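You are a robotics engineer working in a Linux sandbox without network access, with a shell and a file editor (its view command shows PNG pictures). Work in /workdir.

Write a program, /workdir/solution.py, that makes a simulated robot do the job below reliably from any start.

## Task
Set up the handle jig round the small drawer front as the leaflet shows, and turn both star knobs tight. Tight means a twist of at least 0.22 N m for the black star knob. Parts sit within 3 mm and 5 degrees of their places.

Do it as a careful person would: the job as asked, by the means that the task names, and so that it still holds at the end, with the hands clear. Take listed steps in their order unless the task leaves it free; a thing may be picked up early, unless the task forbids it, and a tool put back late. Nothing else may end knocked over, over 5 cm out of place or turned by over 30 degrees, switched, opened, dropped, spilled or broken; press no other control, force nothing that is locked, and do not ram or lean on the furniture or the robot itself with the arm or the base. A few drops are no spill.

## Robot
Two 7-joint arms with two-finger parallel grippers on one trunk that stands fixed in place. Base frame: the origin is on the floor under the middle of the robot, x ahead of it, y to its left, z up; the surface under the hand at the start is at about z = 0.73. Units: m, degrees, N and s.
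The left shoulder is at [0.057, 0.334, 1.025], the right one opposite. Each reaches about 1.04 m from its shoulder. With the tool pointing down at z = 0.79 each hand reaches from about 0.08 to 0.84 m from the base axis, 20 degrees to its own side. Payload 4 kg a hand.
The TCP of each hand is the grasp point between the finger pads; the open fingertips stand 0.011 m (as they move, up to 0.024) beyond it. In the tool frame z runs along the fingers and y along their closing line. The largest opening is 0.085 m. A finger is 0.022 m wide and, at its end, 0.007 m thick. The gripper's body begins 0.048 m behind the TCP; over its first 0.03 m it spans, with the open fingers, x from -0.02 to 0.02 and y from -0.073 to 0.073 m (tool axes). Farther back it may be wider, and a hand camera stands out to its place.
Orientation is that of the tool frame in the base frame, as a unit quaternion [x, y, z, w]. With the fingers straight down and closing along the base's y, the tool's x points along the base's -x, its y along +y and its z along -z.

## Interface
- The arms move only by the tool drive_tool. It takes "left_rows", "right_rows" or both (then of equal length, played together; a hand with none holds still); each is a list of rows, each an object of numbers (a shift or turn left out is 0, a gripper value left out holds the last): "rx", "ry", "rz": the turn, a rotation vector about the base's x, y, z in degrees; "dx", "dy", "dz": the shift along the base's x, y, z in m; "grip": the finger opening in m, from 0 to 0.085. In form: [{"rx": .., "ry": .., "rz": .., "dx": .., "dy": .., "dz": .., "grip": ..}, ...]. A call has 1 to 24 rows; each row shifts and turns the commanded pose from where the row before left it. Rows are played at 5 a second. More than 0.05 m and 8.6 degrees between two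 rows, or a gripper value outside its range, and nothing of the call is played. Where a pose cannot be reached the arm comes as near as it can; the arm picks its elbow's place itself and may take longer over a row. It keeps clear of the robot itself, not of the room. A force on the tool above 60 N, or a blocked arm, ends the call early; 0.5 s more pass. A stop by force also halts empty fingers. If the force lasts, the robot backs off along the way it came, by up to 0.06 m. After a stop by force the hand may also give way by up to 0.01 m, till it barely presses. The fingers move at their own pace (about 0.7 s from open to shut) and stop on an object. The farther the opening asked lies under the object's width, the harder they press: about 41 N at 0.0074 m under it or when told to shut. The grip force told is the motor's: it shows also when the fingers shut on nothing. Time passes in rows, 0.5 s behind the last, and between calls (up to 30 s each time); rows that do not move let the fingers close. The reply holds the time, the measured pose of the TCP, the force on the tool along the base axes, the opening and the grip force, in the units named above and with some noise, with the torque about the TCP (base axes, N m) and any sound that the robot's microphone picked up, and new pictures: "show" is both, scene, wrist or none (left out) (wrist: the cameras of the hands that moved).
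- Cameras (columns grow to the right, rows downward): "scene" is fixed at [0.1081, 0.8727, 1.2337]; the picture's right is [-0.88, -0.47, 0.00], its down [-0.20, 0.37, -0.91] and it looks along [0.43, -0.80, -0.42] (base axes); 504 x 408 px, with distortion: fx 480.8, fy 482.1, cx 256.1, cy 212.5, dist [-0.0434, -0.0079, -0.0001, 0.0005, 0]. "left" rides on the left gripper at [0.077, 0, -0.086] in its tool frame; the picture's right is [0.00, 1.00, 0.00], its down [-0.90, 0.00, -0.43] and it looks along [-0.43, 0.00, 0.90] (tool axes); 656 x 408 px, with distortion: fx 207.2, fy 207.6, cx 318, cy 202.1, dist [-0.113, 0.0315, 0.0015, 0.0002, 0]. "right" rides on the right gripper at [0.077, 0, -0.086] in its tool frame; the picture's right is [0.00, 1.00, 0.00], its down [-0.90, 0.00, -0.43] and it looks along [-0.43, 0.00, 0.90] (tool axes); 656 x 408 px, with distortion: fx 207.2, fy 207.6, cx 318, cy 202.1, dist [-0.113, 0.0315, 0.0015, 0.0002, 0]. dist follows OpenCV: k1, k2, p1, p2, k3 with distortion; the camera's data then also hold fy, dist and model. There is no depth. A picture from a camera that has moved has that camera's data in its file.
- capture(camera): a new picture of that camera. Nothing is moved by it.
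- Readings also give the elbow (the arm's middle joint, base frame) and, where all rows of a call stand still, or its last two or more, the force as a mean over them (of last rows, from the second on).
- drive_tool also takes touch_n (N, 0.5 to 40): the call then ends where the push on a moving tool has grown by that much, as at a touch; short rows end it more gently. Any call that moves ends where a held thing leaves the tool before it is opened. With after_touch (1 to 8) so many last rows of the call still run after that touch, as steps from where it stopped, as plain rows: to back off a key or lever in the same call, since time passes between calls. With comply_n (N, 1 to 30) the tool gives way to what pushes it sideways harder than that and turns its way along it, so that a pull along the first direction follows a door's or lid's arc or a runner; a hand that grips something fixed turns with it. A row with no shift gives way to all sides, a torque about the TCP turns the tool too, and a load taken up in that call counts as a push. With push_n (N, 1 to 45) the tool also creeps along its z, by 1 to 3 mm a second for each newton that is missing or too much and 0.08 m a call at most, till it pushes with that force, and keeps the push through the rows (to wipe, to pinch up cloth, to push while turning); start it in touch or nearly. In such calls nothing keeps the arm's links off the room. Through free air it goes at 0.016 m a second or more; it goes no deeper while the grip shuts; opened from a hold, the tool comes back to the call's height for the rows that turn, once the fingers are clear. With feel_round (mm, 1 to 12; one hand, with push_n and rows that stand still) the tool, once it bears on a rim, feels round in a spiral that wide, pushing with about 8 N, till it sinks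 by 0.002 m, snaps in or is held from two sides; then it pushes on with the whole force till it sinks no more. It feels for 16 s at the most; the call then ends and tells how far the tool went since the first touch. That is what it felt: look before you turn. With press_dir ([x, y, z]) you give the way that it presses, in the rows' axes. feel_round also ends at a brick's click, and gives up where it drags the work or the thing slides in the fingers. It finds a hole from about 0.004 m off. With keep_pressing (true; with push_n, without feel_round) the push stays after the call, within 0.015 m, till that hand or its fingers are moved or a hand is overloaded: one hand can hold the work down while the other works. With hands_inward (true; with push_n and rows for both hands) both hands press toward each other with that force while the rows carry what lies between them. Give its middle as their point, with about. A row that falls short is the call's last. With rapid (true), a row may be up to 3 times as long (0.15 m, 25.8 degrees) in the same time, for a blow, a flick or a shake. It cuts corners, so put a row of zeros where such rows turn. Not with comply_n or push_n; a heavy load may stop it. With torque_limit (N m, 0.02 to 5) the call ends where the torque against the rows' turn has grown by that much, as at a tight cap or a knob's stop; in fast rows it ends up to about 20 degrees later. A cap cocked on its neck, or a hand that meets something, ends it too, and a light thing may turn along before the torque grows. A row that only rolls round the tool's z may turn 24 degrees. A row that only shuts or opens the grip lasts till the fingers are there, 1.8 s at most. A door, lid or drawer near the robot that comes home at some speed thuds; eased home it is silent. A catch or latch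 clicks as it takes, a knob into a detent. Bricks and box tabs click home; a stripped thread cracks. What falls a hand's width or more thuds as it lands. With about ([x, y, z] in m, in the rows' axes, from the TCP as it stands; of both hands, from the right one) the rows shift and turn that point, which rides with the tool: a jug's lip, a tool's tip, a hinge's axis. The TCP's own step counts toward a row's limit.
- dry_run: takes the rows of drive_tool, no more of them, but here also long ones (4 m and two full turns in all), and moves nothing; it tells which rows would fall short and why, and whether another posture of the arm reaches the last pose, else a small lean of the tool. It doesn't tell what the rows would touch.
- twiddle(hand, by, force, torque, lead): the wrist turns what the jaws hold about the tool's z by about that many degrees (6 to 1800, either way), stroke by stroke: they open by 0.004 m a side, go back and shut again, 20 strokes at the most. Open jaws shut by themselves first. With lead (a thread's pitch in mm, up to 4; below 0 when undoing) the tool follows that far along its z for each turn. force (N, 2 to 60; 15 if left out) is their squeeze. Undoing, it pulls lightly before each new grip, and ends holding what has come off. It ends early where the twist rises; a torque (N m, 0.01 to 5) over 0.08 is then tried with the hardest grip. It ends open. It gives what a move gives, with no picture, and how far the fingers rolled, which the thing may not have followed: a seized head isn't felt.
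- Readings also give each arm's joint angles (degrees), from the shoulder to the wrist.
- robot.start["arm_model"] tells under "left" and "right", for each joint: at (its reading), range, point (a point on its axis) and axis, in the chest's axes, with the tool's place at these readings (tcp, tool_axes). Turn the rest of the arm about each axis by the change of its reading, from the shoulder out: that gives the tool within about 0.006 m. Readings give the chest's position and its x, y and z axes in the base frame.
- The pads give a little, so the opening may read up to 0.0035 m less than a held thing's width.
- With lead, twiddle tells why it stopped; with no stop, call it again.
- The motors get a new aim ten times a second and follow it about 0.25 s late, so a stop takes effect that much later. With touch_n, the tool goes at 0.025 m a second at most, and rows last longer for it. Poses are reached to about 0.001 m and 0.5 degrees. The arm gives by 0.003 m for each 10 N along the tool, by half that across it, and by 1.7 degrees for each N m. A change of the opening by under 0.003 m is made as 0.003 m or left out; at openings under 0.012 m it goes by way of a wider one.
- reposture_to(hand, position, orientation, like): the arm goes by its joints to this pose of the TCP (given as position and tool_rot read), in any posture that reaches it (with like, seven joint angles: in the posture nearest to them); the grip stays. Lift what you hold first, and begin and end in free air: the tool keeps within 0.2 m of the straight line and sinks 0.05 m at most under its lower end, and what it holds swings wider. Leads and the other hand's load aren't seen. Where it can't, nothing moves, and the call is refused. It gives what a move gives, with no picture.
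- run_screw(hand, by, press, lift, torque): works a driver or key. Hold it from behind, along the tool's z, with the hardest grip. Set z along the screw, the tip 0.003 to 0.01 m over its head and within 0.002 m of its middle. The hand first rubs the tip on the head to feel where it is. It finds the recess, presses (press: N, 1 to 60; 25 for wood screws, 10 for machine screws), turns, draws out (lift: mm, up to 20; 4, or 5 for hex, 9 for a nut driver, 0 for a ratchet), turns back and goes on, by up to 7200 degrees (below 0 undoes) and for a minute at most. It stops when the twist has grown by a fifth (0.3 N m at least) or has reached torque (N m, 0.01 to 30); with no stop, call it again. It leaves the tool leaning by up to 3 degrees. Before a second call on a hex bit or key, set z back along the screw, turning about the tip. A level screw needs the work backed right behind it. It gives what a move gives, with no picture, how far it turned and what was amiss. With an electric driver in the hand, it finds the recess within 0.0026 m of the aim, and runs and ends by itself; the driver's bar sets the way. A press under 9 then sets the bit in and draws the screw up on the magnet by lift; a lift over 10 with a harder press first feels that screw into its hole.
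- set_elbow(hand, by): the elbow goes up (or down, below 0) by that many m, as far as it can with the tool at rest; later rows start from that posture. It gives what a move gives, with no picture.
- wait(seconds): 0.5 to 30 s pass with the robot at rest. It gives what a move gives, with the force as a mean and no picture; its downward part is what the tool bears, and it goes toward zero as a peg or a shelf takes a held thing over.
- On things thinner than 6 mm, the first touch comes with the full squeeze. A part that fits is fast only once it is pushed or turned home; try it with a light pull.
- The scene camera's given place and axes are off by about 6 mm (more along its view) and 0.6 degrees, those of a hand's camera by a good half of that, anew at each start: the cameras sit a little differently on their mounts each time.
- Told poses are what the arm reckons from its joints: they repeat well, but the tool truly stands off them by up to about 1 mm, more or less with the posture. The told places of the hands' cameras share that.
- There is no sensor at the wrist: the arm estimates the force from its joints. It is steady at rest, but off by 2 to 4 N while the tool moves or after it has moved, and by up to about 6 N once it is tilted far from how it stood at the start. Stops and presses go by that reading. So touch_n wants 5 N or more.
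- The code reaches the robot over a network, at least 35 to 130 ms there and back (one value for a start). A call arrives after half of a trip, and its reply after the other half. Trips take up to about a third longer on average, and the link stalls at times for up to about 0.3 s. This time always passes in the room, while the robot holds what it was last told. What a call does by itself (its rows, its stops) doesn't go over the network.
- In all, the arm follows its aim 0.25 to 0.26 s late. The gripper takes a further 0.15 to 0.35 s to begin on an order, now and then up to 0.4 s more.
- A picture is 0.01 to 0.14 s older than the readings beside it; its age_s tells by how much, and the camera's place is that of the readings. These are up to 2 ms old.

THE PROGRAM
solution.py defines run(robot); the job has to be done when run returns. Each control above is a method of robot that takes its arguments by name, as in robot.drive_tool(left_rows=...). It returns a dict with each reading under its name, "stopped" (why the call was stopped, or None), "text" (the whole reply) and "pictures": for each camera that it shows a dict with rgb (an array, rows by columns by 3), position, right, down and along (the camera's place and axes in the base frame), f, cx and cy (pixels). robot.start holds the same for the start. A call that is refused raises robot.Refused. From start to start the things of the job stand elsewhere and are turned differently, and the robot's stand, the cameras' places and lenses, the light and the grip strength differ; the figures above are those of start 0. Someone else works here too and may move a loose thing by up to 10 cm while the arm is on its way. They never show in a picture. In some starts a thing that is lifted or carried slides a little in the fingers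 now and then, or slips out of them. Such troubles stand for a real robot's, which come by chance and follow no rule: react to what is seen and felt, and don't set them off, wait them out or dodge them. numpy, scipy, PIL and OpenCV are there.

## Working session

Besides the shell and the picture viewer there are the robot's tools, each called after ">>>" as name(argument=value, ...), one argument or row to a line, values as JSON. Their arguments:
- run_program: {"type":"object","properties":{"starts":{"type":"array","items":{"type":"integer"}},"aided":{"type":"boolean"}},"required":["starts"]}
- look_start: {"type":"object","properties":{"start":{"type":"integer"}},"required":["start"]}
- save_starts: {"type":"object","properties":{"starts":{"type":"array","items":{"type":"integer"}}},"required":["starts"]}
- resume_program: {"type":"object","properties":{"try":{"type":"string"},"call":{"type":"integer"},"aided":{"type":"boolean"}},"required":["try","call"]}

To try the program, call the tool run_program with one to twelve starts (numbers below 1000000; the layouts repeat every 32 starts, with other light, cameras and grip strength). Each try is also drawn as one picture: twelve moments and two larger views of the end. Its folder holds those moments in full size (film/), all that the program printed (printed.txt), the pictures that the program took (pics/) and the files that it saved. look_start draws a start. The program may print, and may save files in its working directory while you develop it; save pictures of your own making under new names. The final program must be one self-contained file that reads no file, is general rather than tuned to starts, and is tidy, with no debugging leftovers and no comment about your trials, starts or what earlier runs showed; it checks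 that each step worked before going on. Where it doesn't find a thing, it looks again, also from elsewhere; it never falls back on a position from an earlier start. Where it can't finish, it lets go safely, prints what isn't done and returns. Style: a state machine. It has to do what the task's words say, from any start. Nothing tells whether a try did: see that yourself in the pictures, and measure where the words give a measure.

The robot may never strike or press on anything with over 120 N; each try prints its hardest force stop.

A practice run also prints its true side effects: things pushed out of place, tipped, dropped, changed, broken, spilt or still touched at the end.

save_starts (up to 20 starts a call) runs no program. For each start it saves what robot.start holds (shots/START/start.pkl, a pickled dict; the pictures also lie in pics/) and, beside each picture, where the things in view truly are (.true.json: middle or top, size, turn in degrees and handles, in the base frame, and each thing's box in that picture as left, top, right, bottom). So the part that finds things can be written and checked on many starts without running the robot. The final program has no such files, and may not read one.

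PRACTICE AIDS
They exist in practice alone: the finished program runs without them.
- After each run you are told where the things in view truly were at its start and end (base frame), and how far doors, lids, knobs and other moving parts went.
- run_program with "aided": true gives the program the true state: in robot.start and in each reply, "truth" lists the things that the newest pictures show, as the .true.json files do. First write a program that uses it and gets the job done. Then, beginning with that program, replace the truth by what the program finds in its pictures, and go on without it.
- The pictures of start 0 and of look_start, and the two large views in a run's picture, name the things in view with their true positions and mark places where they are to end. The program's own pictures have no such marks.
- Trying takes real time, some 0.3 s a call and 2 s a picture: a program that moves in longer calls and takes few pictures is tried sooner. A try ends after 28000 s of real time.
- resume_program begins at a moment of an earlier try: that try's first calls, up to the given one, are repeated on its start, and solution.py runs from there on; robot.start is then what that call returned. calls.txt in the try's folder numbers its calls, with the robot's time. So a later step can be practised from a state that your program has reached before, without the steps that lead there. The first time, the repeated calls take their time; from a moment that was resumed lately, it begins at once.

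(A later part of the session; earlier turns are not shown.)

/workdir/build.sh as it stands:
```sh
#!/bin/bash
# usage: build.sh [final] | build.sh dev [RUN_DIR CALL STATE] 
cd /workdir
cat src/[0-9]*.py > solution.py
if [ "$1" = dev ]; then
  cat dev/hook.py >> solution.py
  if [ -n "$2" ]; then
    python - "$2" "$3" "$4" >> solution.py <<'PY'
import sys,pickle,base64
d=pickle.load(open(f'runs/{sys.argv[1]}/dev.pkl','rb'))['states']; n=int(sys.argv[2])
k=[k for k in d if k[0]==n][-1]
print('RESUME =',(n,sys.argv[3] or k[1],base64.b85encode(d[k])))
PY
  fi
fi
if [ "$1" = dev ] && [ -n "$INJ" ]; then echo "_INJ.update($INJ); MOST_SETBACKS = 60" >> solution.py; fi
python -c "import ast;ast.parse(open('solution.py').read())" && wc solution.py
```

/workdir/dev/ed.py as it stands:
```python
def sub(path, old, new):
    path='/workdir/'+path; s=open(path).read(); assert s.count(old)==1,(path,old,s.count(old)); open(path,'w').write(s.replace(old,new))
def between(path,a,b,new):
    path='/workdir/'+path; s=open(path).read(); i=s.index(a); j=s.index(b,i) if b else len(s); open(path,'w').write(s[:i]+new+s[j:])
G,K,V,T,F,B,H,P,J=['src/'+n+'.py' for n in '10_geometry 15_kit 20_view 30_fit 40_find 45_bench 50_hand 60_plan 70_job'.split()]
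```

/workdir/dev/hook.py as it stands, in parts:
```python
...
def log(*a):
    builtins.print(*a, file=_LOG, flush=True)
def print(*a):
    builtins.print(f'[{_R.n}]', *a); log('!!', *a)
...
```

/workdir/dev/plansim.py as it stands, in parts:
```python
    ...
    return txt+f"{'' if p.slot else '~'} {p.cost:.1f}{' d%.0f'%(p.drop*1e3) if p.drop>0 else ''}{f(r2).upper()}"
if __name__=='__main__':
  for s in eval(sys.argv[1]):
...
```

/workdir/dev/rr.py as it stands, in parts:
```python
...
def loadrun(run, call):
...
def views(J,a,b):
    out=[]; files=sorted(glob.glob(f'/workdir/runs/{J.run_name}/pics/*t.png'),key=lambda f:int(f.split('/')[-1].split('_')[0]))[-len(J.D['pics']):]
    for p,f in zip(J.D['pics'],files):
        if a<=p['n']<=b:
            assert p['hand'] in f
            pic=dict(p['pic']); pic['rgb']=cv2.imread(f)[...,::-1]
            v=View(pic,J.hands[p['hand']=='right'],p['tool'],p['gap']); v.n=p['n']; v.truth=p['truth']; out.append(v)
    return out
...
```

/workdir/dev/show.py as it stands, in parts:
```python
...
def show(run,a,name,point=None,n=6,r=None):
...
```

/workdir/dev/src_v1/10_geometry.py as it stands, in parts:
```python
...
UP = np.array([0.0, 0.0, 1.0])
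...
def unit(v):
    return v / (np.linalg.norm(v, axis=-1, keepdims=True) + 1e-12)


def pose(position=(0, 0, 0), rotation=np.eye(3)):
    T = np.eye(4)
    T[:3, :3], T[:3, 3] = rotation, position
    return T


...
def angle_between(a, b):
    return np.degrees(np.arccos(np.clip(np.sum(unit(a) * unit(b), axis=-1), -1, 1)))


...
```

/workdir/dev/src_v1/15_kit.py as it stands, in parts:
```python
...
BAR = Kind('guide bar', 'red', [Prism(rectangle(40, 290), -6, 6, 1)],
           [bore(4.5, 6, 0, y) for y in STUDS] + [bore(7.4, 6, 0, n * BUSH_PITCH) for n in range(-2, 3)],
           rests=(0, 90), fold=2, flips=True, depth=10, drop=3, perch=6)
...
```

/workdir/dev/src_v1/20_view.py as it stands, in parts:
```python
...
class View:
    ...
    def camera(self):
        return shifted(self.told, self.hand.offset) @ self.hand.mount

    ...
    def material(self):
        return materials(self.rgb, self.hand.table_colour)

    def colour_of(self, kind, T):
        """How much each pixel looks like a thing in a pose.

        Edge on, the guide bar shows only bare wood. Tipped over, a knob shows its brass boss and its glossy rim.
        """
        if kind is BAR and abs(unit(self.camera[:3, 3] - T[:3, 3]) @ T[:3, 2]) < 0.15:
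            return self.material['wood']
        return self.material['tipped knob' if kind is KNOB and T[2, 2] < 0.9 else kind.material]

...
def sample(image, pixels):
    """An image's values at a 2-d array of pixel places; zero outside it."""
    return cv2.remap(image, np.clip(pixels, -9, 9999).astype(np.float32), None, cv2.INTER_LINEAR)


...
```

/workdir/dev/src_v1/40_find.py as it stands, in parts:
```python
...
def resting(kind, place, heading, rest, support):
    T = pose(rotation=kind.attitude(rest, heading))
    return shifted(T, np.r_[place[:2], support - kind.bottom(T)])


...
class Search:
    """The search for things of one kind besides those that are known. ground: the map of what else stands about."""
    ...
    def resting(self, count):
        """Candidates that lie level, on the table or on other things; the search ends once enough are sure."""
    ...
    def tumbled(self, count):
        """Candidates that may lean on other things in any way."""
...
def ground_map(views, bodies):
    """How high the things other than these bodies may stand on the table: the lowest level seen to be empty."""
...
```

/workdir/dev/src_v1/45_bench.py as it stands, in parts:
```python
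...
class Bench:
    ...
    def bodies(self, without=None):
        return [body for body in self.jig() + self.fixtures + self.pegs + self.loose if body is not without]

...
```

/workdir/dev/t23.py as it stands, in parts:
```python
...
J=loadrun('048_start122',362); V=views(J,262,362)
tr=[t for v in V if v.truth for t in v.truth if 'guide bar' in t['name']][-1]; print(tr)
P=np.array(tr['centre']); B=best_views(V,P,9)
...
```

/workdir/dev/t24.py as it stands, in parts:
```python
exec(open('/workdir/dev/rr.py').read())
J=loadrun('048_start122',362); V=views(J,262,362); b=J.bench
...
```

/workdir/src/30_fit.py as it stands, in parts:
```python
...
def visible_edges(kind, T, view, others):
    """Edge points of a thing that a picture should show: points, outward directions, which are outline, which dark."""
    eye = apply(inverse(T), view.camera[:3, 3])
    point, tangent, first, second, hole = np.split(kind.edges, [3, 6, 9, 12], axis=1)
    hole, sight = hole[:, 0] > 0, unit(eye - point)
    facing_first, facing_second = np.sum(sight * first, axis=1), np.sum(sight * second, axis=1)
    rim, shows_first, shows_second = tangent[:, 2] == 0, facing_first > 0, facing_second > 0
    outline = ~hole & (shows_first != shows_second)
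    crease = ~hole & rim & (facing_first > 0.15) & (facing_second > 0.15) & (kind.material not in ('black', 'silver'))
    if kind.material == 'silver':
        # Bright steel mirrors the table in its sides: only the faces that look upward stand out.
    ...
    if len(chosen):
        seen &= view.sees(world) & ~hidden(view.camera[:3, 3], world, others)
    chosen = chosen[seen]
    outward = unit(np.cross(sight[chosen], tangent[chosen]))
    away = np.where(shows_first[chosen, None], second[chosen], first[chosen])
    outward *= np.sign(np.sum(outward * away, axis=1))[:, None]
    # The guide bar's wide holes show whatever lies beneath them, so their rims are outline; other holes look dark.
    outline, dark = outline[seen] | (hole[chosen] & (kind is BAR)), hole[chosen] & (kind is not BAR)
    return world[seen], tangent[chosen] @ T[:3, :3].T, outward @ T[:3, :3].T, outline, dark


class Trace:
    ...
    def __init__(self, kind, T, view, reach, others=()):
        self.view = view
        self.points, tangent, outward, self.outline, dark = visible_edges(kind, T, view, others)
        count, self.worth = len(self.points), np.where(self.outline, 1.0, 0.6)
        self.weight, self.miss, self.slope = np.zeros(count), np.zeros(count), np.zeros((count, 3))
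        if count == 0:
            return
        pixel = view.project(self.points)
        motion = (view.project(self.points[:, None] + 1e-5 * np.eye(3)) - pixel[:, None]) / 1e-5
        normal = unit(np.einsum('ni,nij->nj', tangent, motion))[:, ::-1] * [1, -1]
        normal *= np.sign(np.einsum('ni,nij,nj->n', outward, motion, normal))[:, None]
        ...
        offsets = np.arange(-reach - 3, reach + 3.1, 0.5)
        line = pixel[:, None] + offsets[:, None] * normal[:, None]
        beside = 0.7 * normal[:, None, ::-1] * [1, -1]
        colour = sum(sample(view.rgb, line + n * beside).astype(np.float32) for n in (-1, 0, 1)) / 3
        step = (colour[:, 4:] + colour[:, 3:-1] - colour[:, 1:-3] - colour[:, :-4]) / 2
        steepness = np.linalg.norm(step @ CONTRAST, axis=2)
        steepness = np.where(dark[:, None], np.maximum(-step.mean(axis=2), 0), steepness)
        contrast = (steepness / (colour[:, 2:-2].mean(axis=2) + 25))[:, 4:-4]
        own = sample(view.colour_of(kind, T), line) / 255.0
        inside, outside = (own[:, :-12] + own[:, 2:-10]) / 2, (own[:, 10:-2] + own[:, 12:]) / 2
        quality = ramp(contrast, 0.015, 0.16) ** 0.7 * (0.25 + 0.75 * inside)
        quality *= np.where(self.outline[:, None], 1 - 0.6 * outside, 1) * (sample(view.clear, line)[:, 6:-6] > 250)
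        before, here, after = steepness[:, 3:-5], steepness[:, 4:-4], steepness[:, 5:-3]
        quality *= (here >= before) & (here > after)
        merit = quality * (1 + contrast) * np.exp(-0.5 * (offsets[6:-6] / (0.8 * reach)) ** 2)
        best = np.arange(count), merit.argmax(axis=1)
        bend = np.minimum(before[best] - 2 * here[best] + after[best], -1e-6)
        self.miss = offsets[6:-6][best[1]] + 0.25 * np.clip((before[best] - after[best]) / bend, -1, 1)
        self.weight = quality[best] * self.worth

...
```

View /workdir/v/o.png

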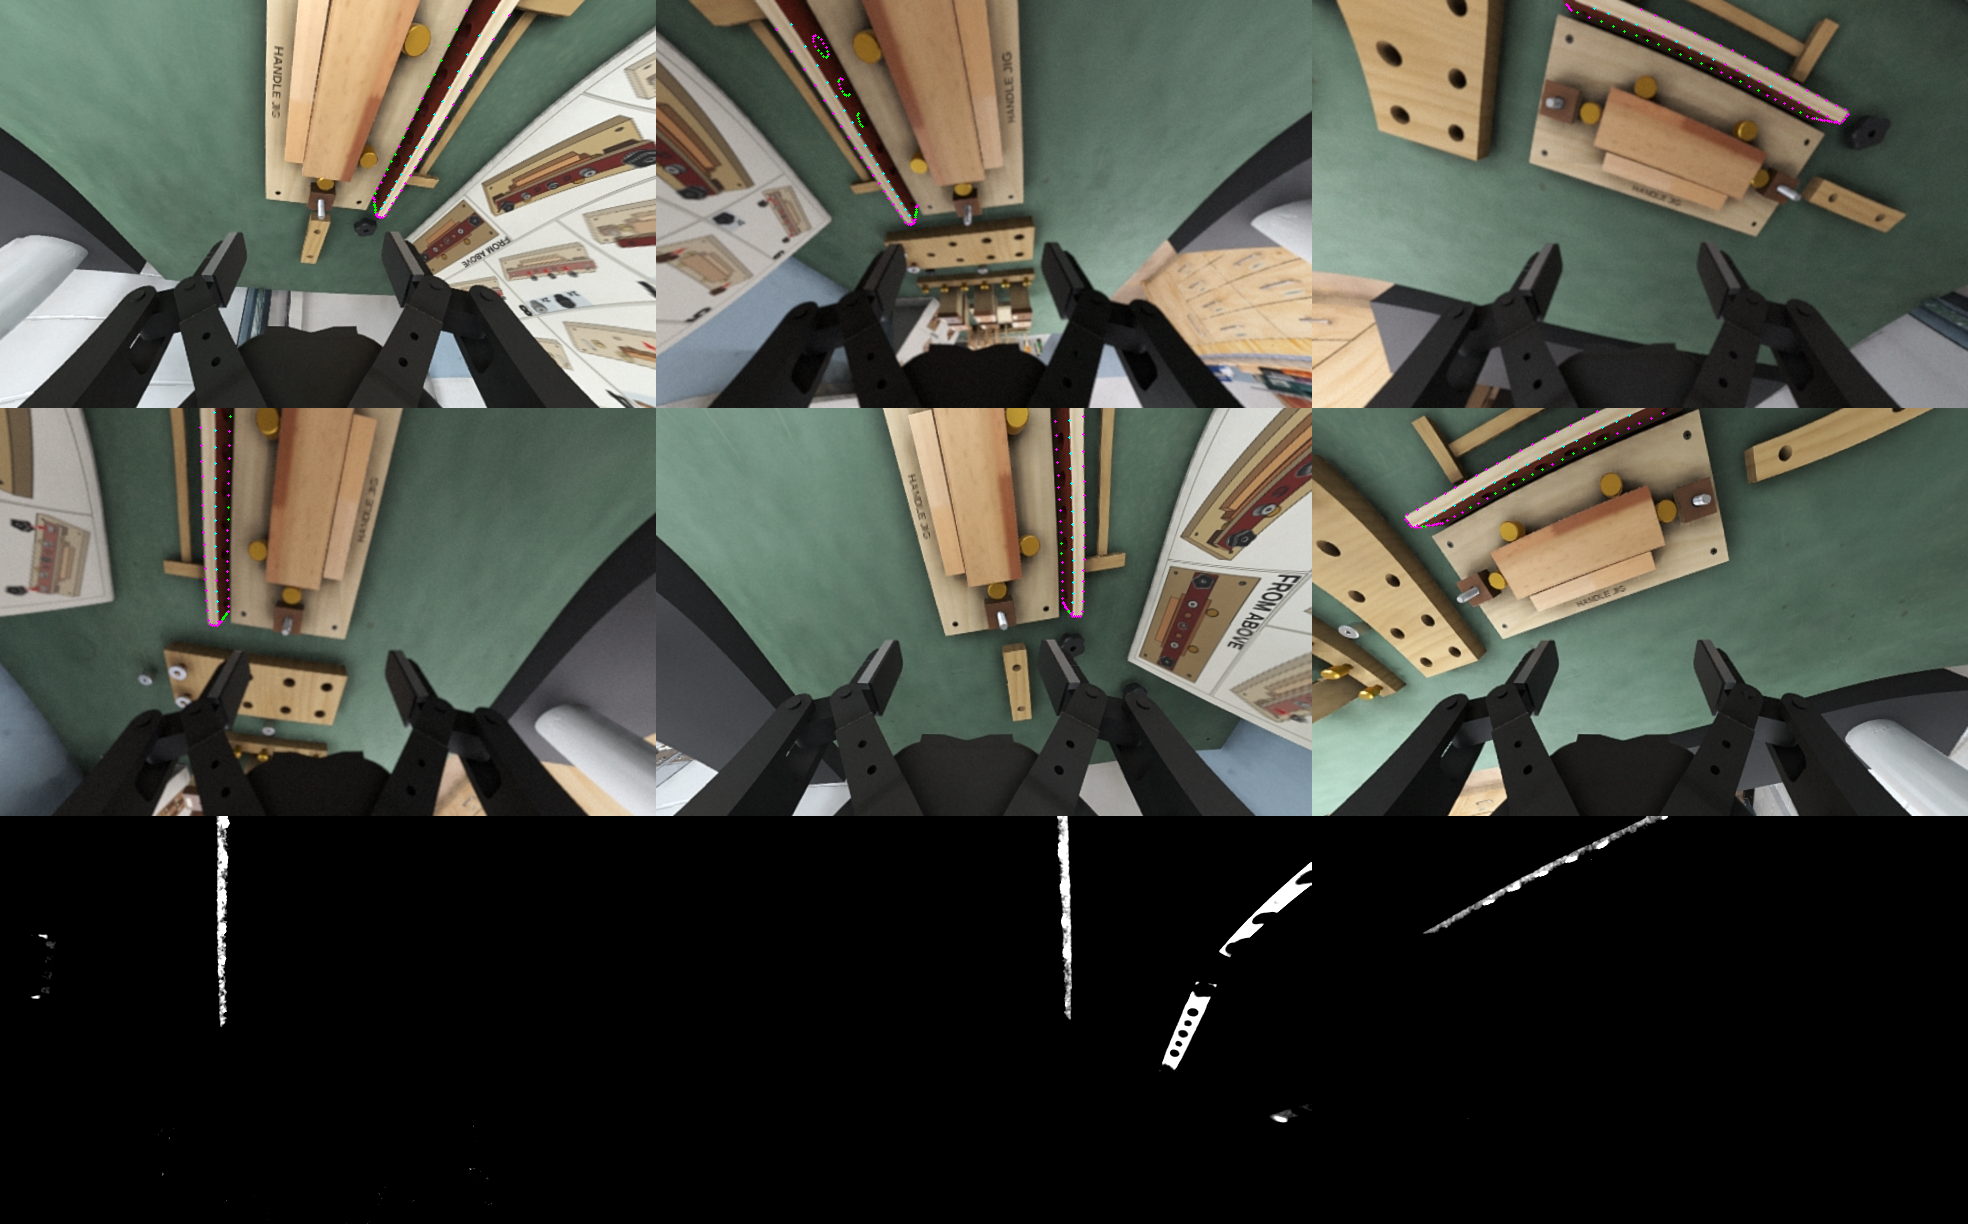

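```bash
cd /workdir; cat > dev/t25.py <<'E'
exec(open('/workdir/dev/rr.py').read())
import warnings; warnings.filterwarnings('ignore')
import re
from multiprocessing import Pool
cv2.setNumThreads(1)
def cases():
    out=[]
    for f in sorted(glob.glob('/workdir/runs/*/log.txt')):
        run=f.split('/')[-2]
        if not os.path.exists(f.replace('log.txt','dev.pkl')): continue
        L=open(f).read().split('\n')
        for i,l in enumerate(L):
            if l.startswith('== survey') and 'guide bar' in L[i-1] and L[i-1].startswith('!!'):
                out.append((run,int(re.search(r'@(\d+)',l).group(1))))
    return out
def one(c):
    run,a=c
    try:
        J=loadrun(run,a); end=[k[0] for k in J.D['states'] if k[0]>a][0]; J=loadrun(run,end); V=views(J,a,end)
    except Exception as e: return f'{c} skip {e!r}'
    tr=[t for v in V if v.truth for t in v.truth if 'guide bar' in t['name']]
    if not tr: return f'{c} no truth'
    tr=tr[-1]; b=J.bench; b.loose=[]; ground=ground_map(V,b.bodies()); S=Search(BAR,V,b.bodies(),ground)
    C=S.resting(1)
    if max([x.score for x in C]+[0])<0.72: C+=S.tumbled(1)
    C=sorted(C,key=lambda x:-x.score); P=np.array(tr['centre'])
    good=lambda x: np.linalg.norm(x.position-P)<0.004 and abs(min(angle_between(x.T[:3,2],UP),180-angle_between(x.T[:3,2],UP))-min(tr['tilt'],180-tr['tilt']))<8
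    g=[x for x in C if good(x)]; w=[x for x in C if not good(x)]
    return f"{run} {a} tilt {tr['tilt']} {P} right {g[0].score if g else 0:.2f} wrong {w[0].score if w else 0:.2f} {((w[0].position-P)*1e3).round(0) if w else ''}"
if __name__=='__main__':
    with Pool(2) as p:
        for r in p.imap(one,cases()): print(r,flush=True)
E
timeout 570 python dev/t25.py
```

```text
014_start4 384 tilt 7 [0.623 0.009 0.777] right 0.69 wrong 0.26 [  1. 153.  -1.]
017_start3 329 tilt 0 [0.719 0.075 0.746] right 0.68 wrong 0.25 [  34. -149.   -1.]
018_start13 477 tilt 0 [0.724 0.061 0.746] right 0.62 wrong 0.28 [  -5. -152.   -4.]
018_start15 489 tilt 0 [ 0.726 -0.039  0.746] right 0.62 wrong 0.24 [   3. -153.   -4.]
('023_start45', 710) no truth
023_start47 369 tilt 0 [ 0.721 -0.041  0.746] right 0.67 wrong 0.26 [  -1. -152.    0.]
023_start53 531 tilt 40 [ 0.679 -0.041  0.748] right 0.50 wrong 0.27 [5. 3. 2.]
023_start53 630 tilt 40 [ 0.679 -0.041  0.748] right 0.49 wrong 0.27 [5. 2. 2.]
('023_start53', 727) skip IndexError('list index out of range')
024_start54 600 tilt 90 [0.672 0.01  0.75 ] right 0.48 wrong 0.25 [   1. -135.    2.]
024_start55 836 tilt 0 [0.713 0.01  0.746] right 0.63 wrong 0.27 [   1. -153.   -4.]
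024_start56 588 tilt 0 [0.725 0.    0.746] right 0.58 wrong 0.44 [-3.  3.  5.]
024_start56 699 tilt 0 [0.712 0.001 0.746] right 0.71 wrong 0.26 [  40. -147.   -4.]
024_start58 256 tilt 0 [0.724 0.06  0.746] right 0.64 wrong 0.27 [   2. -154.   -4.]
024_start58 369 tilt 0 [0.723 0.06  0.746] right 0.68 wrong 0.27 [   3. -154.   -4.]
024_start59 710 tilt 180 [0.709 0.06  0.746] right 0.68 wrong 0.25 [  -2. -155.   -4.]
024_start61 374 tilt 0 [0.72  0.06  0.746] right 0.68 wrong 0.26 [   4. -153.   -4.]
024_start61 483 tilt 162 [0.685 0.06  0.742] right 0.68 wrong 0.69 [-1. -0.  0.]
024_start61 580 tilt 162 [0.685 0.06  0.742] right 0.68 wrong 0.69 [-1.  0.  0.]
('024_start61', 677) skip IndexError('list index out of range')
035_start61 585 tilt 180 [0.701 0.085 0.746] right 0.61 wrong 0.52 [ 3. -1. -4.]
036_start53 635 tilt 44 [ 0.677 -0.054  0.748] right 0.47 wrong 0.24 [ -3. -14.  10.]
036_start53 741 tilt 39 [ 0.68  -0.055  0.747] right 0.48 wrong 0.29 [4. 3. 3.]
036_start53 844 tilt 39 [ 0.68  -0.056  0.747] right 0.51 wrong 0.29 [4. 8. 3.]
036_start53 948 tilt 46 [ 0.675 -0.07   0.749] right 0.00 wrong 0.20 [-11.   1.  27.]
037_start53 635 tilt 40 [ 0.679 -0.041  0.747] right 0.50 wrong 0.27 [ 4. -3.  7.]
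037_start53 739 tilt 39 [ 0.68  -0.046  0.747] right 0.50 wrong 0.29 [4. 1. 3.]
037_start53 842 tilt 39 [ 0.68  -0.047  0.747] right 0.48 wrong 0.28 [5. 2. 3.]
037_start53 948 tilt 39 [ 0.68  -0.047  0.747] right 0.50 wrong 0.29 [5. 3. 3.]
037_start53 1051 tilt 40 [ 0.679 -0.047  0.747] right 0.49 wrong 0.28 [5. 3. 3.]
037_start53 1153 tilt 39 [ 0.68  -0.046  0.747] right 0.50 wrong 0.28 [4. 1. 3.]
037_start53 1258 tilt 39 [ 0.68  -0.046  0.747] right 0.48 wrong 0.28 [4. 2. 3.]
('037_start53', 1364) skip IndexError('list index out of range')
038_start61 585 tilt 163 [0.683 0.061 0.741] right 0.67 wrong 0.70 [-1. -0. -2.]
038_start61 686 tilt 163 [0.683 0.09  0.741] right 0.67 wrong 0.69 [-1. -0. -2.]
038_start61 784 tilt 160 [0.692 0.106 0.744] right 0.71 wrong 0.26 [   5. -152.    2.]
038_start61 887 tilt 162 [0.684 0.104 0.742] right 0.68 wrong 0.68 [-0. -0.  0.]
038_start61 987 tilt 163 [0.683 0.107 0.741] right 0.66 wrong 0.67 [-1. -1. -2.]
038_start61 1086 tilt 176 [0.682 0.125 0.744] right 0.66 wrong 0.21 [  -0. -152.   -8.]
038_start61 1188 tilt 163 [0.683 0.125 0.741] right 0.60 wrong 0.62 [-0. -0. -1.]
('038_start61', 1292) skip IndexError('list index out of range')
039_start53 636 tilt 40 [ 0.679 -0.04   0.747] right 0.49 wrong 0.27 [ 4. -0.  5.]
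039_start53 742 tilt 42 [ 0.678 -0.041  0.748] right 0.47 wrong 0.25 [6. 1. 2.]
039_start53 845 tilt 90 [ 0.684 -0.04   0.75 ] right 0.43 wrong 0.39 [-15.   8.   5.]
048_start115 480 tilt 0 [0.731 0.093 0.746] right 0.63 wrong 0.26 [   7. -152.   -5.]
048_start116 390 tilt 0 [ 0.459 -0.064  0.736] right 0.74 wrong 0.28 [ -12. -152.    0.]
048_start119 374 tilt 0 [0.725 0.01  0.746] right 0.65 wrong 0.29 [   2. -152.   -1.]
048_start122 262 tilt 90 [0.678 0.062 0.75 ] right 0.41 wrong 0.30 [-4.  3.  3.]
```

```bash
cd /workdir; python - <<'E'
exec(open('dev/ed.py').read())
sub(T,'''    """Edge points of a thing that a picture should show: points, outward directions, which are outline, which dark."""
''','''    """The edge points of a thing that a picture should show.

    Returns them, their directions along and outward, and which are outline, rims of dark holes, or border a side face.
    """
''')
sub(T,"""    return world[seen], tangent[chosen] @ T[:3, :3].T, outward @ T[:3, :3].T, outline, dark
""","""    sides = ~(rim & shows_first)[chosen]
    return world[seen], tangent[chosen] @ T[:3, :3].T, outward @ T[:3, :3].T, outline, dark, sides
""")
sub(T,"self.outline, dark = visible_edges","self.outline, dark, sides = visible_edges")
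sub(T,"""        own = sample(view.colour_of(kind, T), line) / 255.0
""","""        own = sample(view.colour_of(kind, T), line) / 255.0
        if kind is BAR and view.facing(T) < 0.75:
            own[sides] = sample(view.material['wood'], line)[sides] / 255.0
""")
sub(V,'''    def colour_of(self, kind, T):
        """How much each pixel looks like a thing in a pose.

        Edge on, the guide bar shows only bare wood. Tipped over, a knob shows its brass boss and its glossy rim.
        """
        if kind is BAR and abs(unit(self.camera[:3, 3] - T[:3, 3]) @ T[:3, 2]) < 0.15:
''','''    def facing(self, T):
        """How squarely the top or bottom of a thing in a pose faces the camera: 0 if edge on, 1 if full face."""
        return abs(unit(self.camera[:3, 3] - T[:3, 3]) @ T[:3, 2])

    def colour_of(self, kind, T):
        """How much each pixel looks like a thing in a pose.

        The guide bar's sides are bare wood. Tipped over, a knob shows its brass boss and its glossy rim.
        """
        if kind is BAR and self.facing(T) < 0.15:
''')
E
timeout 575 python dev/t25.py | grep -v "skip\|no truth"
```

```text
014_start4 384 tilt 7 [0.623 0.009 0.777] right 0.69 wrong 0.26 [  1. 153.  -1.]
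017_start3 329 tilt 0 [0.719 0.075 0.746] right 0.68 wrong 0.26 [  34. -150.   -1.]
018_start13 477 tilt 0 [0.724 0.061 0.746] right 0.64 wrong 0.28 [  -5. -152.   -4.]
018_start15 489 tilt 0 [ 0.726 -0.039  0.746] right 0.64 wrong 0.25 [   3. -153.   -5.]
023_start47 369 tilt 0 [ 0.721 -0.041  0.746] right 0.68 wrong 0.26 [  -1. -152.    0.]
023_start53 531 tilt 40 [ 0.679 -0.041  0.748] right 0.57 wrong 0.27 [5. 3. 2.]
023_start53 630 tilt 40 [ 0.679 -0.041  0.748] right 0.56 wrong 0.27 [5. 2. 2.]
024_start54 600 tilt 90 [0.672 0.01  0.75 ] right 0.60 wrong 0.30 [   1. -144.    0.]
024_start55 836 tilt 0 [0.713 0.01  0.746] right 0.63 wrong 0.28 [   1. -153.   -4.]
024_start56 588 tilt 0 [0.725 0.    0.746] right 0.58 wrong 0.44 [-2.  3.  5.]
024_start56 699 tilt 0 [0.712 0.001 0.746] right 0.71 wrong 0.26 [  40. -147.   -4.]
024_start58 256 tilt 0 [0.724 0.06  0.746] right 0.65 wrong 0.28 [   2. -154.   -4.]
024_start58 369 tilt 0 [0.723 0.06  0.746] right 0.70 wrong 0.27 [   3. -154.   -4.]
024_start59 710 tilt 180 [0.709 0.06  0.746] right 0.68 wrong 0.25 [  -2. -155.   -4.]
024_start61 374 tilt 0 [0.72  0.06  0.746] right 0.69 wrong 0.26 [   4. -153.   -4.]
024_start61 483 tilt 162 [0.685 0.06  0.742] right 0.68 wrong 0.69 [-1. -0.  0.]
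024_start61 580 tilt 162 [0.685 0.06  0.742] right 0.68 wrong 0.69 [-1.  0.  0.]
035_start61 585 tilt 180 [0.701 0.085 0.746] right 0.62 wrong 0.52 [ 3. -1. -4.]
036_start53 635 tilt 44 [ 0.677 -0.054  0.748] right 0.56 wrong 0.23 [ 4. 13. 11.]
036_start53 741 tilt 39 [ 0.68  -0.055  0.747] right 0.54 wrong 0.29 [4. 3. 3.]
036_start53 844 tilt 39 [ 0.68  -0.056  0.747] right 0.57 wrong 0.28 [4. 8. 3.]
036_start53 948 tilt 46 [ 0.675 -0.07   0.749] right 0.49 wrong 0.18 [-11.   2.  27.]
037_start53 635 tilt 40 [ 0.679 -0.041  0.747] right 0.56 wrong 0.26 [5. 3. 3.]
037_start53 739 tilt 39 [ 0.68  -0.046  0.747] right 0.57 wrong 0.29 [4. 1. 4.]
037_start53 842 tilt 39 [ 0.68  -0.047  0.747] right 0.54 wrong 0.28 [5. 2. 3.]
037_start53 948 tilt 39 [ 0.68  -0.047  0.747] right 0.56 wrong 0.28 [5. 3. 3.]
037_start53 1051 tilt 40 [ 0.679 -0.047  0.747] right 0.55 wrong 0.27 [ 5. 11.  3.]
037_start53 1153 tilt 39 [ 0.68  -0.046  0.747] right 0.56 wrong 0.27 [4. 1. 3.]
037_start53 1258 tilt 39 [ 0.68  -0.046  0.747] right 0.53 wrong 0.28 [4. 9. 3.]
038_start61 585 tilt 163 [0.683 0.061 0.741] right 0.67 wrong 0.70 [-1. -0. -2.]
038_start61 686 tilt 163 [0.683 0.09  0.741] right 0.67 wrong 0.69 [-1. -0. -2.]
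038_start61 784 tilt 160 [0.692 0.106 0.744] right 0.71 wrong 0.26 [   5. -152.    2.]
038_start61 887 tilt 162 [0.684 0.104 0.742] right 0.68 wrong 0.68 [-0. -0.  0.]
038_start61 987 tilt 163 [0.683 0.107 0.741] right 0.66 wrong 0.67 [-1. -1. -2.]
038_start61 1086 tilt 176 [0.682 0.125 0.744] right 0.66 wrong 0.21 [  -0. -152.   -8.]
038_start61 1188 tilt 163 [0.683 0.125 0.741] right 0.60 wrong 0.62 [-0. -0. -1.]
039_start53 636 tilt 40 [ 0.679 -0.04   0.747] right 0.55 wrong 0.25 [5. 2. 3.]
039_start53 742 tilt 42 [ 0.678 -0.041  0.748] right 0.54 wrong 0.24 [  6. -10.   2.]
039_start53 845 tilt 90 [ 0.684 -0.04   0.75 ] right 0.50 wrong 0.39 [-3. -2.  5.]
048_start115 480 tilt 0 [0.731 0.093 0.746] right 0.65 wrong 0.26 [   7. -152.   -5.]
048_start116 390 tilt 0 [ 0.459 -0.064  0.736] right 0.74 wrong 0.28 [ -12. -152.    0.]
048_start119 374 tilt 0 [0.725 0.01  0.746] right 0.67 wrong 0.29 [   2. -152.   -1.]
```

```bash
cd /workdir; ./build.sh dev 048_start122 262 survey; awk '/^== (choose|survey) @(15[0-9]|2[0-9][0-9]|3[0-3][0-9])/{p=1} /^== survey @331/{exit} p' runs/048_start106/log.txt | grep -v "plan_route" | awk '/^== survey/{s=1;print;next} /^==/{s=0} !(s && /^  [0-9]/)' | cut -c1-190 | head -130
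```

```text
  2058  13053 119817 solution.py
== choose @152 309s
   plan left brass dog cost 3.99 pick [875.4 309.5 776.3] [-21.3 -21.2 134.9] open 20/36 goal [590.2 -35.2 753.2] [-82.7   0.    0. ] slot True drop 0.0
== approach @152 310s
  153 t278 l 13  [655.  205.2 832.6] [-12.6 -12.3  85.5] F[-0.9 -1.   0.2] g26.8 E[ 352  322 1327]  
  154 t281 l 14  [876.5 308.9 820.3] [-21.4 -20.9 135.1] F[-2.1  1.2  0.9] g26.8 E[ 461  384 1141]  
  155 t282 l 2  [876.5 309.1 820.3] [-21.4 -20.9 135.1] F[-2.3  0.8  0.3] g35.6 E[ 461  384 1141]  
  156 t283 l 1 {'show': 'wrist'} [876.5 309.1 820.4] [-21.4 -20.9 135.1] F[-2.1  0.7  0.4] g35.6 E[ 461  384 1141]  
   > refresh True 0.78 [879.3 305.1 746.8] [-6.6 -0.  -0. ]
   plan left brass dog cost 3.60 pick [874.3 309.8 776.3] [-20.4 -22.  137.1] open 20/36 goal [590.2 -35.2 753.2] [97.3 -0.  -0. ] slot True drop 0.0
== grasp @156 316s
  157 t284 l 1  [874.8 309.2 820.7] [-20.6 -22.1 136.9] F[-1.9 -1.9  0.3] g35.6 E[ 456  382 1156]  
  158 t287 l 12 {'touch_n': 7.0} [875.1 309.3 776.5] [-20.5 -22.2 136.9] F[-2.3  0.1  0.9] g35.6 E[ 461  383 1135]  
  159 t289 l 2  [874.9 309.2 776.2] [-20.5 -22.2 136.9] F[-1.9 -0.1  0.5] g20.0 E[ 461  383 1135]  
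  160 t291 l 7 {'touch_n': 20} [875.  310.  807.2] [-20.5 -22.2 136.9] F[-2.4 -0.6  1. ] g0.0 E[ 457  382 1152] stopped in row 7 (left hand): the held thing left the tool; the commanded pose
== recover @160 319s
  161 t293 l wait {'seconds': 1.5} [875.  310.  807.1] [-20.5 -22.2 136.9] F[-2.1 -0.4  1. ] g0.0 E[ 458  383 1151]  
  162 t294 l 2  [875.  309.9 807.1] [-20.5 -22.2 136.9] F[-2.5 -0.5  1.1] g32.0 E[ 458  383 1151]  
  163 t296 l 4  [874.8 309.9 852.7] [-20.4 -22.1 136.9] F[-1.8 -1.5  1.1] g32.0 E[ 452  382 1169]  
!! The brass dog was not held as it should be.
== survey @163 320s
   > measure brass dog 0.13 off [ 1.2 -0.9 -0.5] [ 0.2  0.5 -0.7]
     base 0.83 [589.9  60.  742.6] [-0.  -0.   0.1]
     rack 0.80 [630.1 325.3 742. ] [90. -0.  0.]
     fence stand 0.72 [ 602.5 -209.8  738.5] [-0.  0.  0.]
     guide bar 0.64 [721.2  56.7 746.2] [ 0.1 -0.  -0. ]
     drawer front 0.78 [ 466.5 -246.7  739. ] [10.2 -0.  -0. ]
     fence 0.84 [ 716.  -326.3  745.5] [79.5  0.   0. ]
     star knob 0.83 [ 736.1 -149.4  740.5] [62.6 -0.   0. ]
     star knob 0.80 [ 753.4 -265.3  740.5] [45.7  0.   0. ]
     spacer block 0.81 [ 669.4 -222.1  739.5] [ 5.4 -0.  -0. ]
     spacer block 0.81 [ 825.  -236.4  739.5] [13.4 -0.  -0. ]
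     washer 0.81 [735.  355.2 766. ] [-0.1 -0.   0. ]
     washer 0.78 [735.  295.1 766. ] [-0. -0. -0.]
     silver bush 0.87 [476.1 220.3 741.5] [-0. -0. -0.]
     silver bush 0.86 [490.   51.5 741.5] [ 0.  0. -0.]
     black bush 0.68 [654.2 247.1 741.5] [ 0. -0. -0.]
     brass dog 0.57 [907.1 324.1 739.8] [37.9 83.   2.2]
== choose @262 521s
   plan left brass dog cost 3.03 pick [901.6 327.8 758.1] [-15. -26. 150.] open 38/54 goal [427.  -53.  739.8] [-42.1  83.    2.2] slot False drop 0.0
== approach @262 535s
  263 t487 l 2  [ 379.7  360.4 1019.9] [ 0.2 -0.  90. ] F[-1.7 -0.2  1.1] g54.0 E[  88  335 1445]  
  264 t490 l 13  [832.4 331.9 830.9] [-13.2 -22.4 142. ] F[-0.4 -0.2  0.6] g54.0 E[ 427  354 1227]  
  265 t492 l 2  [901.6 327.7 802.2] [-15.1 -25.8 150. ] F[-1.8 -0.7  0.4] g54.0 E[ 464  365 1137]  
  266 t492 l 1 {'show': 'wrist'} [902.  327.3 802.5] [-15.1 -26.1 149.9] F[-0.7 -0.1  0.4] g54.0 E[ 463  363 1139]  
   > refresh True 0.67 [905.7 323.6 739.7] [35.9 83.   2.2]
   plan left brass dog cost 2.87 pick [900.3 327.4 758. ] [-15. -26. 150.] open 38/54 goal [427.  -53.  739.8] [-44.1  83.    2.2] slot False drop 0.0
== grasp @266 550s
  267 t495 l 1  [899.8 326.9 803.6] [-15.1 -26.1 149.9] F[-1.4  0.2 -0.3] g54.0 E[ 461  364 1143]  
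  268 t498 l 12 {'touch_n': 7.0} [899.6 327.  757.2] [-15.1 -26.1 149.9] F[-1.5 -1.   1.5] g54.0 E[ 467  366 1120]  
  269 t500 l 2  [899.5 327.1 757.3] [-15.1 -26.1 149.9] F[-1.4 -0.7  1.7] g36.4 E[ 467  366 1120]  
  270 t502 l 7 {'touch_n': 20} [899.6 327.1 787.9] [-15.1 -26.1 149.9] F[-0.9 -1.2 -1.5] g36.4 E[ 464  365 1136]  
  271 t503 l 1 {'show': 'wrist'} [899.7 327.  787.5] [-15.1 -26.1 149.9] F[-0.9 -1.1 -1.4] g36.4 E[ 464  365 1136]  
== carry @271 554s
  272 t508 l 22  [503.8  63.5 839.4] [-24.3  -0.3  93.7] F[-2.6 -1.6  0.6] g36.4 E[ 319  299 1353]  
  273 t510 l 8  [430.  -46.2 767.1] [-28.4  10.3  70.3] F[-3.5 -2.6 -0.4] g36.4 E[ 382  261 1285]  
  274 t512 l set_elbow {'by': 0.2} [429.8 -46.1 767.3] [-28.3  10.2  70.3] F[-3.1 -1.5 -0.7] g36.4 E[ 349  200 1301]  left hand out of reach, approached as far as the arm can: row 1
== set_down @274 559s
  275 t512 l 1 {'show': 'wrist'} [430.  -46.  767.2] [-28.3  10.3  70.3] F[-3.2 -1.3 -0.8] g36.4 E[ 349  200 1301]  
  276 t515 l 10 {'touch_n': 7.0} [430.5 -47.3 757.5] [-28.4  10.5  69.8] F[-4.1 -0.5  2.1] g36.4 E[ 354  195 1294] stopped in row 10 (left hand): the force on the tool changed by as much as 
  277 t516 l 2  [430.5 -47.4 757.6] [-27.9  10.2  69.8] F[-4.  -0.6  0.9] g43.2 E[ 352  192 1295]  
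  278 t518 l 4  [430.1 -46.7 802.6] [-27.8  10.3  69.7] F[-2.7  0.2 -1.1] g43.2 E[ 326  198 1324]  
  279 t518 l 1 {'show': 'wrist'} [429.9 -46.5 802.4] [-27.8  10.3  69.7] F[-2.8  0.2 -1. ] g43.2 E[ 326  198 1324]  
  280 t519 l 2  [476.  -63.7 826.3] [-27.7  10.5  69.6] F[-1.1 -0.7 -0.5] g43.2 E[ 331  190 1314]  
  281 t520 l 1 {'show': 'wrist'} [475.9 -63.6 827. ] [-27.9  10.2  69.8] F[-1.7 -0.8 -0.5] g43.2 E[ 332  191 1313]  
!! The brass dog has been moved to where there is more room.
== choose @281 566s
   plan right brass dog cost 1.18 pick [414.6 -46.  758.3] [ -5.2  -4.7 -47.8] open 15/31 goal [500.   92.6 854.1] [-90. -45.   0.] slot False drop 0.0
   plan left brass dog cost 1.18 pick [500.  114.1 875.6] [-45.   0. 180.] open 20/34 goal [589.8 -35.5 753.3] [101.8  -0.   -0. ] slot True drop 0.0
== approach @281 569s
  282 t525 l 12  [ 380.2  360.7 1020.2] [ 0.1  0.1 89.8] F[-1.2 -1.6  0.3] g43.2 E[  89  327 1445]  
  283 t527 l 2  [ 380.4  360.6 1020.2] [ 0.1  0.1 89.8] F[-0.7 -1.3  0.2] g84.8 E[  90  326 1445]  
  284 t529 l reposture_to  [ 380.3  360.6 1020.2] [ 0.1  0.1 89.8] F[-0.3 -1.7  0.6] g84.8 E[  88  336 1445]  
  285 t531 r 2  [ 379.9 -359.9 1019.4] [ -0.1   0.2 -90.1] F[-0.1 -2.1  0.2] g30.8 E[  90 -337 1443]  
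  286 t534 r 10  [414.5 -46.2 803.8] [ -5.2  -4.6 -48. ] F[-1.3 -0.8  0.8] g30.8 E[ 279 -185 1353]  
  287 t535 r 1 {'show': 'wrist'} [415.1 -45.4 802.2] [ -5.2  -4.6 -48. ] F[-1.7 -1.8  1.3] g30.8 E[ 279 -184 1352]  
   > refresh True 0.69 [424.8 -58.2 739.8] [-46.4  83.    2.3]
   plan right brass dog cost 1.15 pick [415.5 -47.6 758.3] [ -5.3  -4.6 -48.7] open 15/31 goal [500.   92.6 854.1] [-90. -45.   0.] slot False drop 0.0
   plan left brass dog cost 1.15 pick [500.  114.1 875.6] [-45.   0. 180.] open 20/34 goal [591.  -35.5 753.2] [97.8 -0.  -0. ] slot True drop 0.0
== grasp @287 577s
  288 t537 r 1  [416.4 -47.4 802.4] [ -5.3  -4.4 -48.5] F[-1.6 -1.   1. ] g30.8 E[ 280 -185 1353]  
  289 t540 r 12 {'touch_n': 7.0} [415.9 -47.5 757.6] [ -5.3  -4.4 -48.5] F[-0.1 -1.3  1.9] g30.8 E[ 296 -160 1328]  
  290 t542 r 2  [415.9 -47.4 757.7] [ -5.3  -4.4 -48.5] F[-0.2 -0.9  2.3] g15.6 E[ 294 -160 1329]  
  291 t544 r 7 {'touch_n': 20} [416.1 -47.9 788.5] [ -5.3  -4.4 -48.5] F[ 0.5 -0.4 -1. ] g15.6 E[ 284 -176 1346]  
  292 t544 r 1 {'show': 'wrist'} [415.8 -47.9 788.1] [ -5.3  -4.4 -48.5] F[ 0.5 -0.4 -1. ] g15.6 E[ 284 -176 1346]  
   > fit_held brass dog 0.60 moved [ 1.1 -0.8  0.4] [0.1 0.1 0.4] at [426.  -59.3 770.6] [130.  -83.2   1.9]
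== carry @292 581s
  293 t548 r 13  [445.   -8.9 811.9] [  11.5   -2.8 -122.5] F[-0.6 -1.5 -0.6] g15.6 E[ 282 -202 1359]  
  294 t551 r 14  [475.   34.  836.8] [ 30.   -1.3 157.8] F[-0.8 -2.6 -0.9] g15.6 E[ 305 -229 1351]  
  295 t554 r 12  [501.6  68.5 858.4] [45.4 -0.1 89.5] F[ 1.2 -1.6  1.4] g15.6 E[ 337 -239 1328]  
== hand_over @295 586s
  296 t556 l 2  [ 380.2  360.4 1020.2] [ 0.1  0.2 89.8] F[-1.6 -1.4  0.7] g34.0 E[  88  336 1445]  
  297 t559 l 12  [452.2 241.3 963.2] [-26.7   0.1 144.2] F[-2.3 -1.3 -0.1] g34.0 E[ 198  350 1422]  
  298 t561 l 8  [500.  162.2 926.1] [ -44.6    0.2 -179.9] F[-4.2 -1.3 -0.6] g34.0 E[ 288  358 1377]  
  299 t565 l 18 {'touch_n': 7.0} [499.8 113.  875.9] [ -44.6    0.1 -180. ] F[-3.2 -0.5  1.3] g34.0 E[ 321  344 1354]  
  300 t566 l 2  [500.2 114.9 875.5] [ -44.6    0.2 -179.9] F[-3.8  0.3 -1.2] g20.0 E[ 321  345 1354]  
  301 t568 r 2  [501.6  69.3 858.6] [45.   0.  89.4] F[ 1.  -1.9  1.9] g27.6 E[ 335 -237 1329]  
  302 t569 r 5  [501.5  19.5 908. ] [45.  -0.1 89.2] F[ 1.8 -1.2  0.2] g27.6 E[ 304 -267 1362]  
  303 t572 r 11  [ 461.  -107.5  945.5] [ 30.3   0.2 149.6] F[-0.2 -0.1 -1.2] g27.6 E[ 223 -312 1412]  
  304 t574 r 10  [ 423.5 -222.7  978.8] [  16.4   -0.1 -155.5] F[-0.1 -1.9  0.8] g27.6 E[ 153 -336 1434]  
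  305 t577 r 9  [ 390.4 -325.  1009.8] [   4.1   -0.3 -106.4] F[ 0.5 -1.2 -2.1] g27.6 E[  99 -342 1443]  
  306 t578 r 3  [ 380.1 -360.3 1020. ] [ -0.2  -0.1 -89.8] F[ 1.8 -0.1 -1.6] g27.6 E[  87 -341 1445]  
  307 t580 r 2  [ 379.7 -360.3 1019.5] [ -0.2  -0.1 -90. ] F[ 1.8 -1.5 -0.8] g85.2 E[  88 -341 1445]  
== carry @307 598s
  308 t582 l 11  [553.3  26.3 838.3] [-18.7  -0.3 132.3] F[-1.   0.5  1.1] g20.0 E[ 323  210 1329]  
  309 t585 l 8  [591.3 -36.  811.6] [-0.   0.2 97.5] F[-0.4  0.4  0.6] g20.0 E[ 345  114 1245]  
== align @309 601s
  310 t585 l 1 {'show': 'wrist'} [591.3 -35.8 811.1] [-0.1  0.2 97.7] F[-1.1  0.1  0.5] g20.0 E[ 346  113 1245]  
   > fit_held brass dog 0.37 moved [-0.1  1.8  0.1] [ 0.1 -0.   0. ] at [591.1 -34.1 780.8] [97.7  0.   0.2]
   > locate [590.1 -35.5 753.2] [ 0.  -0.   0.1]
== insert @310 602s
  311 t586 l 1  [589.8 -37.6 806. ] [-0.1  0.2 97.7] F[-2.  -0.6  1.2] g20.0 E[ 345  112 1244]  
  312 t588 l 14 {'touch_n': 7.0} [590.5 -38.2 804.6] [-0.1 -0.1 97.7] F[-1.  -1.2 -0.6] g20.0 E[ 345  111 1242] stopped in row 6 (left hand): the force on the tool changed by as much as was 
  313 t596 l 2 {'push_n': 12, 'feel_round': 5, 'press_dir': [0, 0, -1]} [591.3 -39.8 795.8] [ 1.  -0.6 97.9] F[-0.4 -1.6 -0.5] g20.0 E[ 346  105 1237] stopped in row 2 (left hand): it sank a
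  314 t597 l 2  [591.6 -40.  811.7] [ 1.  -0.6 97.9] F[-0.5 -1.2 -0.5] g20.0 E[ 343  108 1243]  
!! The brass dog did not go in.
== align @314 608s
  315 t597 l 1 {'show': 'wrist'} [591.7 -40.  811.4] [ 1.  -0.6 97.9] F[-0.6 -0.8 -0.8] g20.0 E[ 343  108 1243]  
   > fit_held brass dog 0.37 moved [0.2 0.2 2.5] [ 0. -0. -0.] at [592.1 -37.5 783.6] [97.9 -1.  -0.7]
   > locate [590.  -35.3 753.2] [-0.  -0.   0.1]
  316 t598 l 1  [590.2 -38.3 807. ] [ 0.  -0.2 97.9] F[-0.2 -1.1  0.1] g20.0 E[ 345  113 1245]  
  317 t599 l 1 {'show': 'wrist'} [590.4 -38.  806.5] [ 0.2 -0.2 97.9] F[ 0.  -0.8  0.4] g20.0 E[ 345  113 1245]  
   > fit_held brass dog 0.40 moved [-0.4  0.1  2. ] [ 0. -0.  0.] at [590.2 -35.7 780.7] [97.9 -0.2 -0.2]
   > locate [590.1 -35.4 753.1] [ 0.  -0.   0.1]
== insert @317 610s
  318 t600 l 1  [590.3 -37.6 803. ] [ 0.2 -0.2 97.9] F[-0.5 -0.9  1.5] g20.0 E[ 346  111 1242]  
  319 t602 l 15 {'touch_n': 7.0} [591.3 -38.3 795.8] [-0.2 -0.1 97.9] F[ 0.8 -3.4  2.4] g19.6 E[ 349  112 1240] stopped in row 8 (left hand): the force on the tool changed by as much as was 
  320 t610 l 2 {'push_n': 12, 'feel_round': 5, 'press_dir': [0, 0, -1]} [590.1 -34.7 789.4] [-0.5 -0.3 97.9] F[-1.1 -1.4 -0.6] g19.6 E[ 350  115 1242] stopped in row 2 (left hand): it sank a
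  321 t611 l 2  [590.3 -35.4 808. ] [-0.6 -0.4 97.9] F[-0.3 -1.8  1.5] g19.6 E[ 345  118 1250]  
!! The brass dog did not go in.
== align @321 617s
```

>>> resume_program(
  try="048_start122",
  call=262,
  aided=true,
)

```text
start 122: the program ran to its end; ended at 1346 s after 294 calls; force stops 0; side effects: none; picture: runs/049_start122/film.png
truly, at the start (base frame, m): brass dog middle [0.433, 0.156, 0.747], turned 115.0 degrees; brass dog middle [0.522, 0.42, 0.747], turned 26.0 degrees; brass dog middle [0.626, 0.226, 0.747], turned -123.0 degrees; brass dog middle [0.452, 0.113, 0.747], turned -5.0 degrees; silver drill bush middle [0.605, 0.418, 0.741], turned 52.0 degrees; silver drill bush middle [0.804, 0.338, 0.741], turned 62.0 degrees; black drill bush middle [0.722, 0.409, 0.741], turned -68.0 degrees; small drawer front middle [0.509, -0.227, 0.739], turned -76.0 degrees; dowelled fence middle [0.402, -0.044, 0.746], turned -72.0 degrees; red guide bar middle [0.725, 0.06, 0.746], turned -90.0 degrees; spacer block middle [0.772, -0.335, 0.739], turned -115.0 degrees; thick washer middle [0.735, 0.355, 0.766], turned -90.0 degrees; spacer block middle [0.702, -0.225, 0.739], turned 34.0 degrees; thick washer middle [0.735, 0.295, 0.766], turned -90.0 degrees; black star knob middle [0.683, -0.145, 0.74], turned 60.0 degrees; black star knob middle [0.799, -0.271, 0.74], turned 101.0 degrees
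truly, at the end (base frame, m): brass dog middle [0.629, 0.005, 0.753], turned -9.0 degrees; brass dog middle [0.629, 0.115, 0.753], turned -4.0 degrees; silver drill bush middle [0.59, 0.123, 0.785], turned 29.0 degrees; silver drill bush middle [0.591, -0.005, 0.785], turned 33.0 degrees; black drill bush middle [0.591, 0.059, 0.785], turned -99.0 degrees; small drawer front middle [0.59, 0.059, 0.763], turned -91.0 degrees; dowelled fence middle [0.551, 0.06, 0.756], turned -90.0 degrees; red guide bar middle [0.59, 0.059, 0.779], turned 90.0 degrees; spacer block middle [0.591, 0.186, 0.763], turned -90.0 degrees; thick washer middle [0.59, -0.064, 0.786], turned -138.0 degrees; spacer block middle [0.59, -0.064, 0.763], turned 0.0 degrees; black star knob middle [0.59, -0.065, 0.799], turned 9.0 degrees; black star knob middle [0.59, 0.185, 0.799], turned 150.0 degrees; brass knob middle [0.51, 0.485, 0.753], turned 90.0 degrees; dark drawer middle [0.53, 0.553, 0.774], turned -90.0 degrees; brass knob middle [0.61, 0.485, 0.753], turned 90.0 degrees
[556] The jig is set up and both knobs are tight.
556 calls, 87 pics, 483s
```

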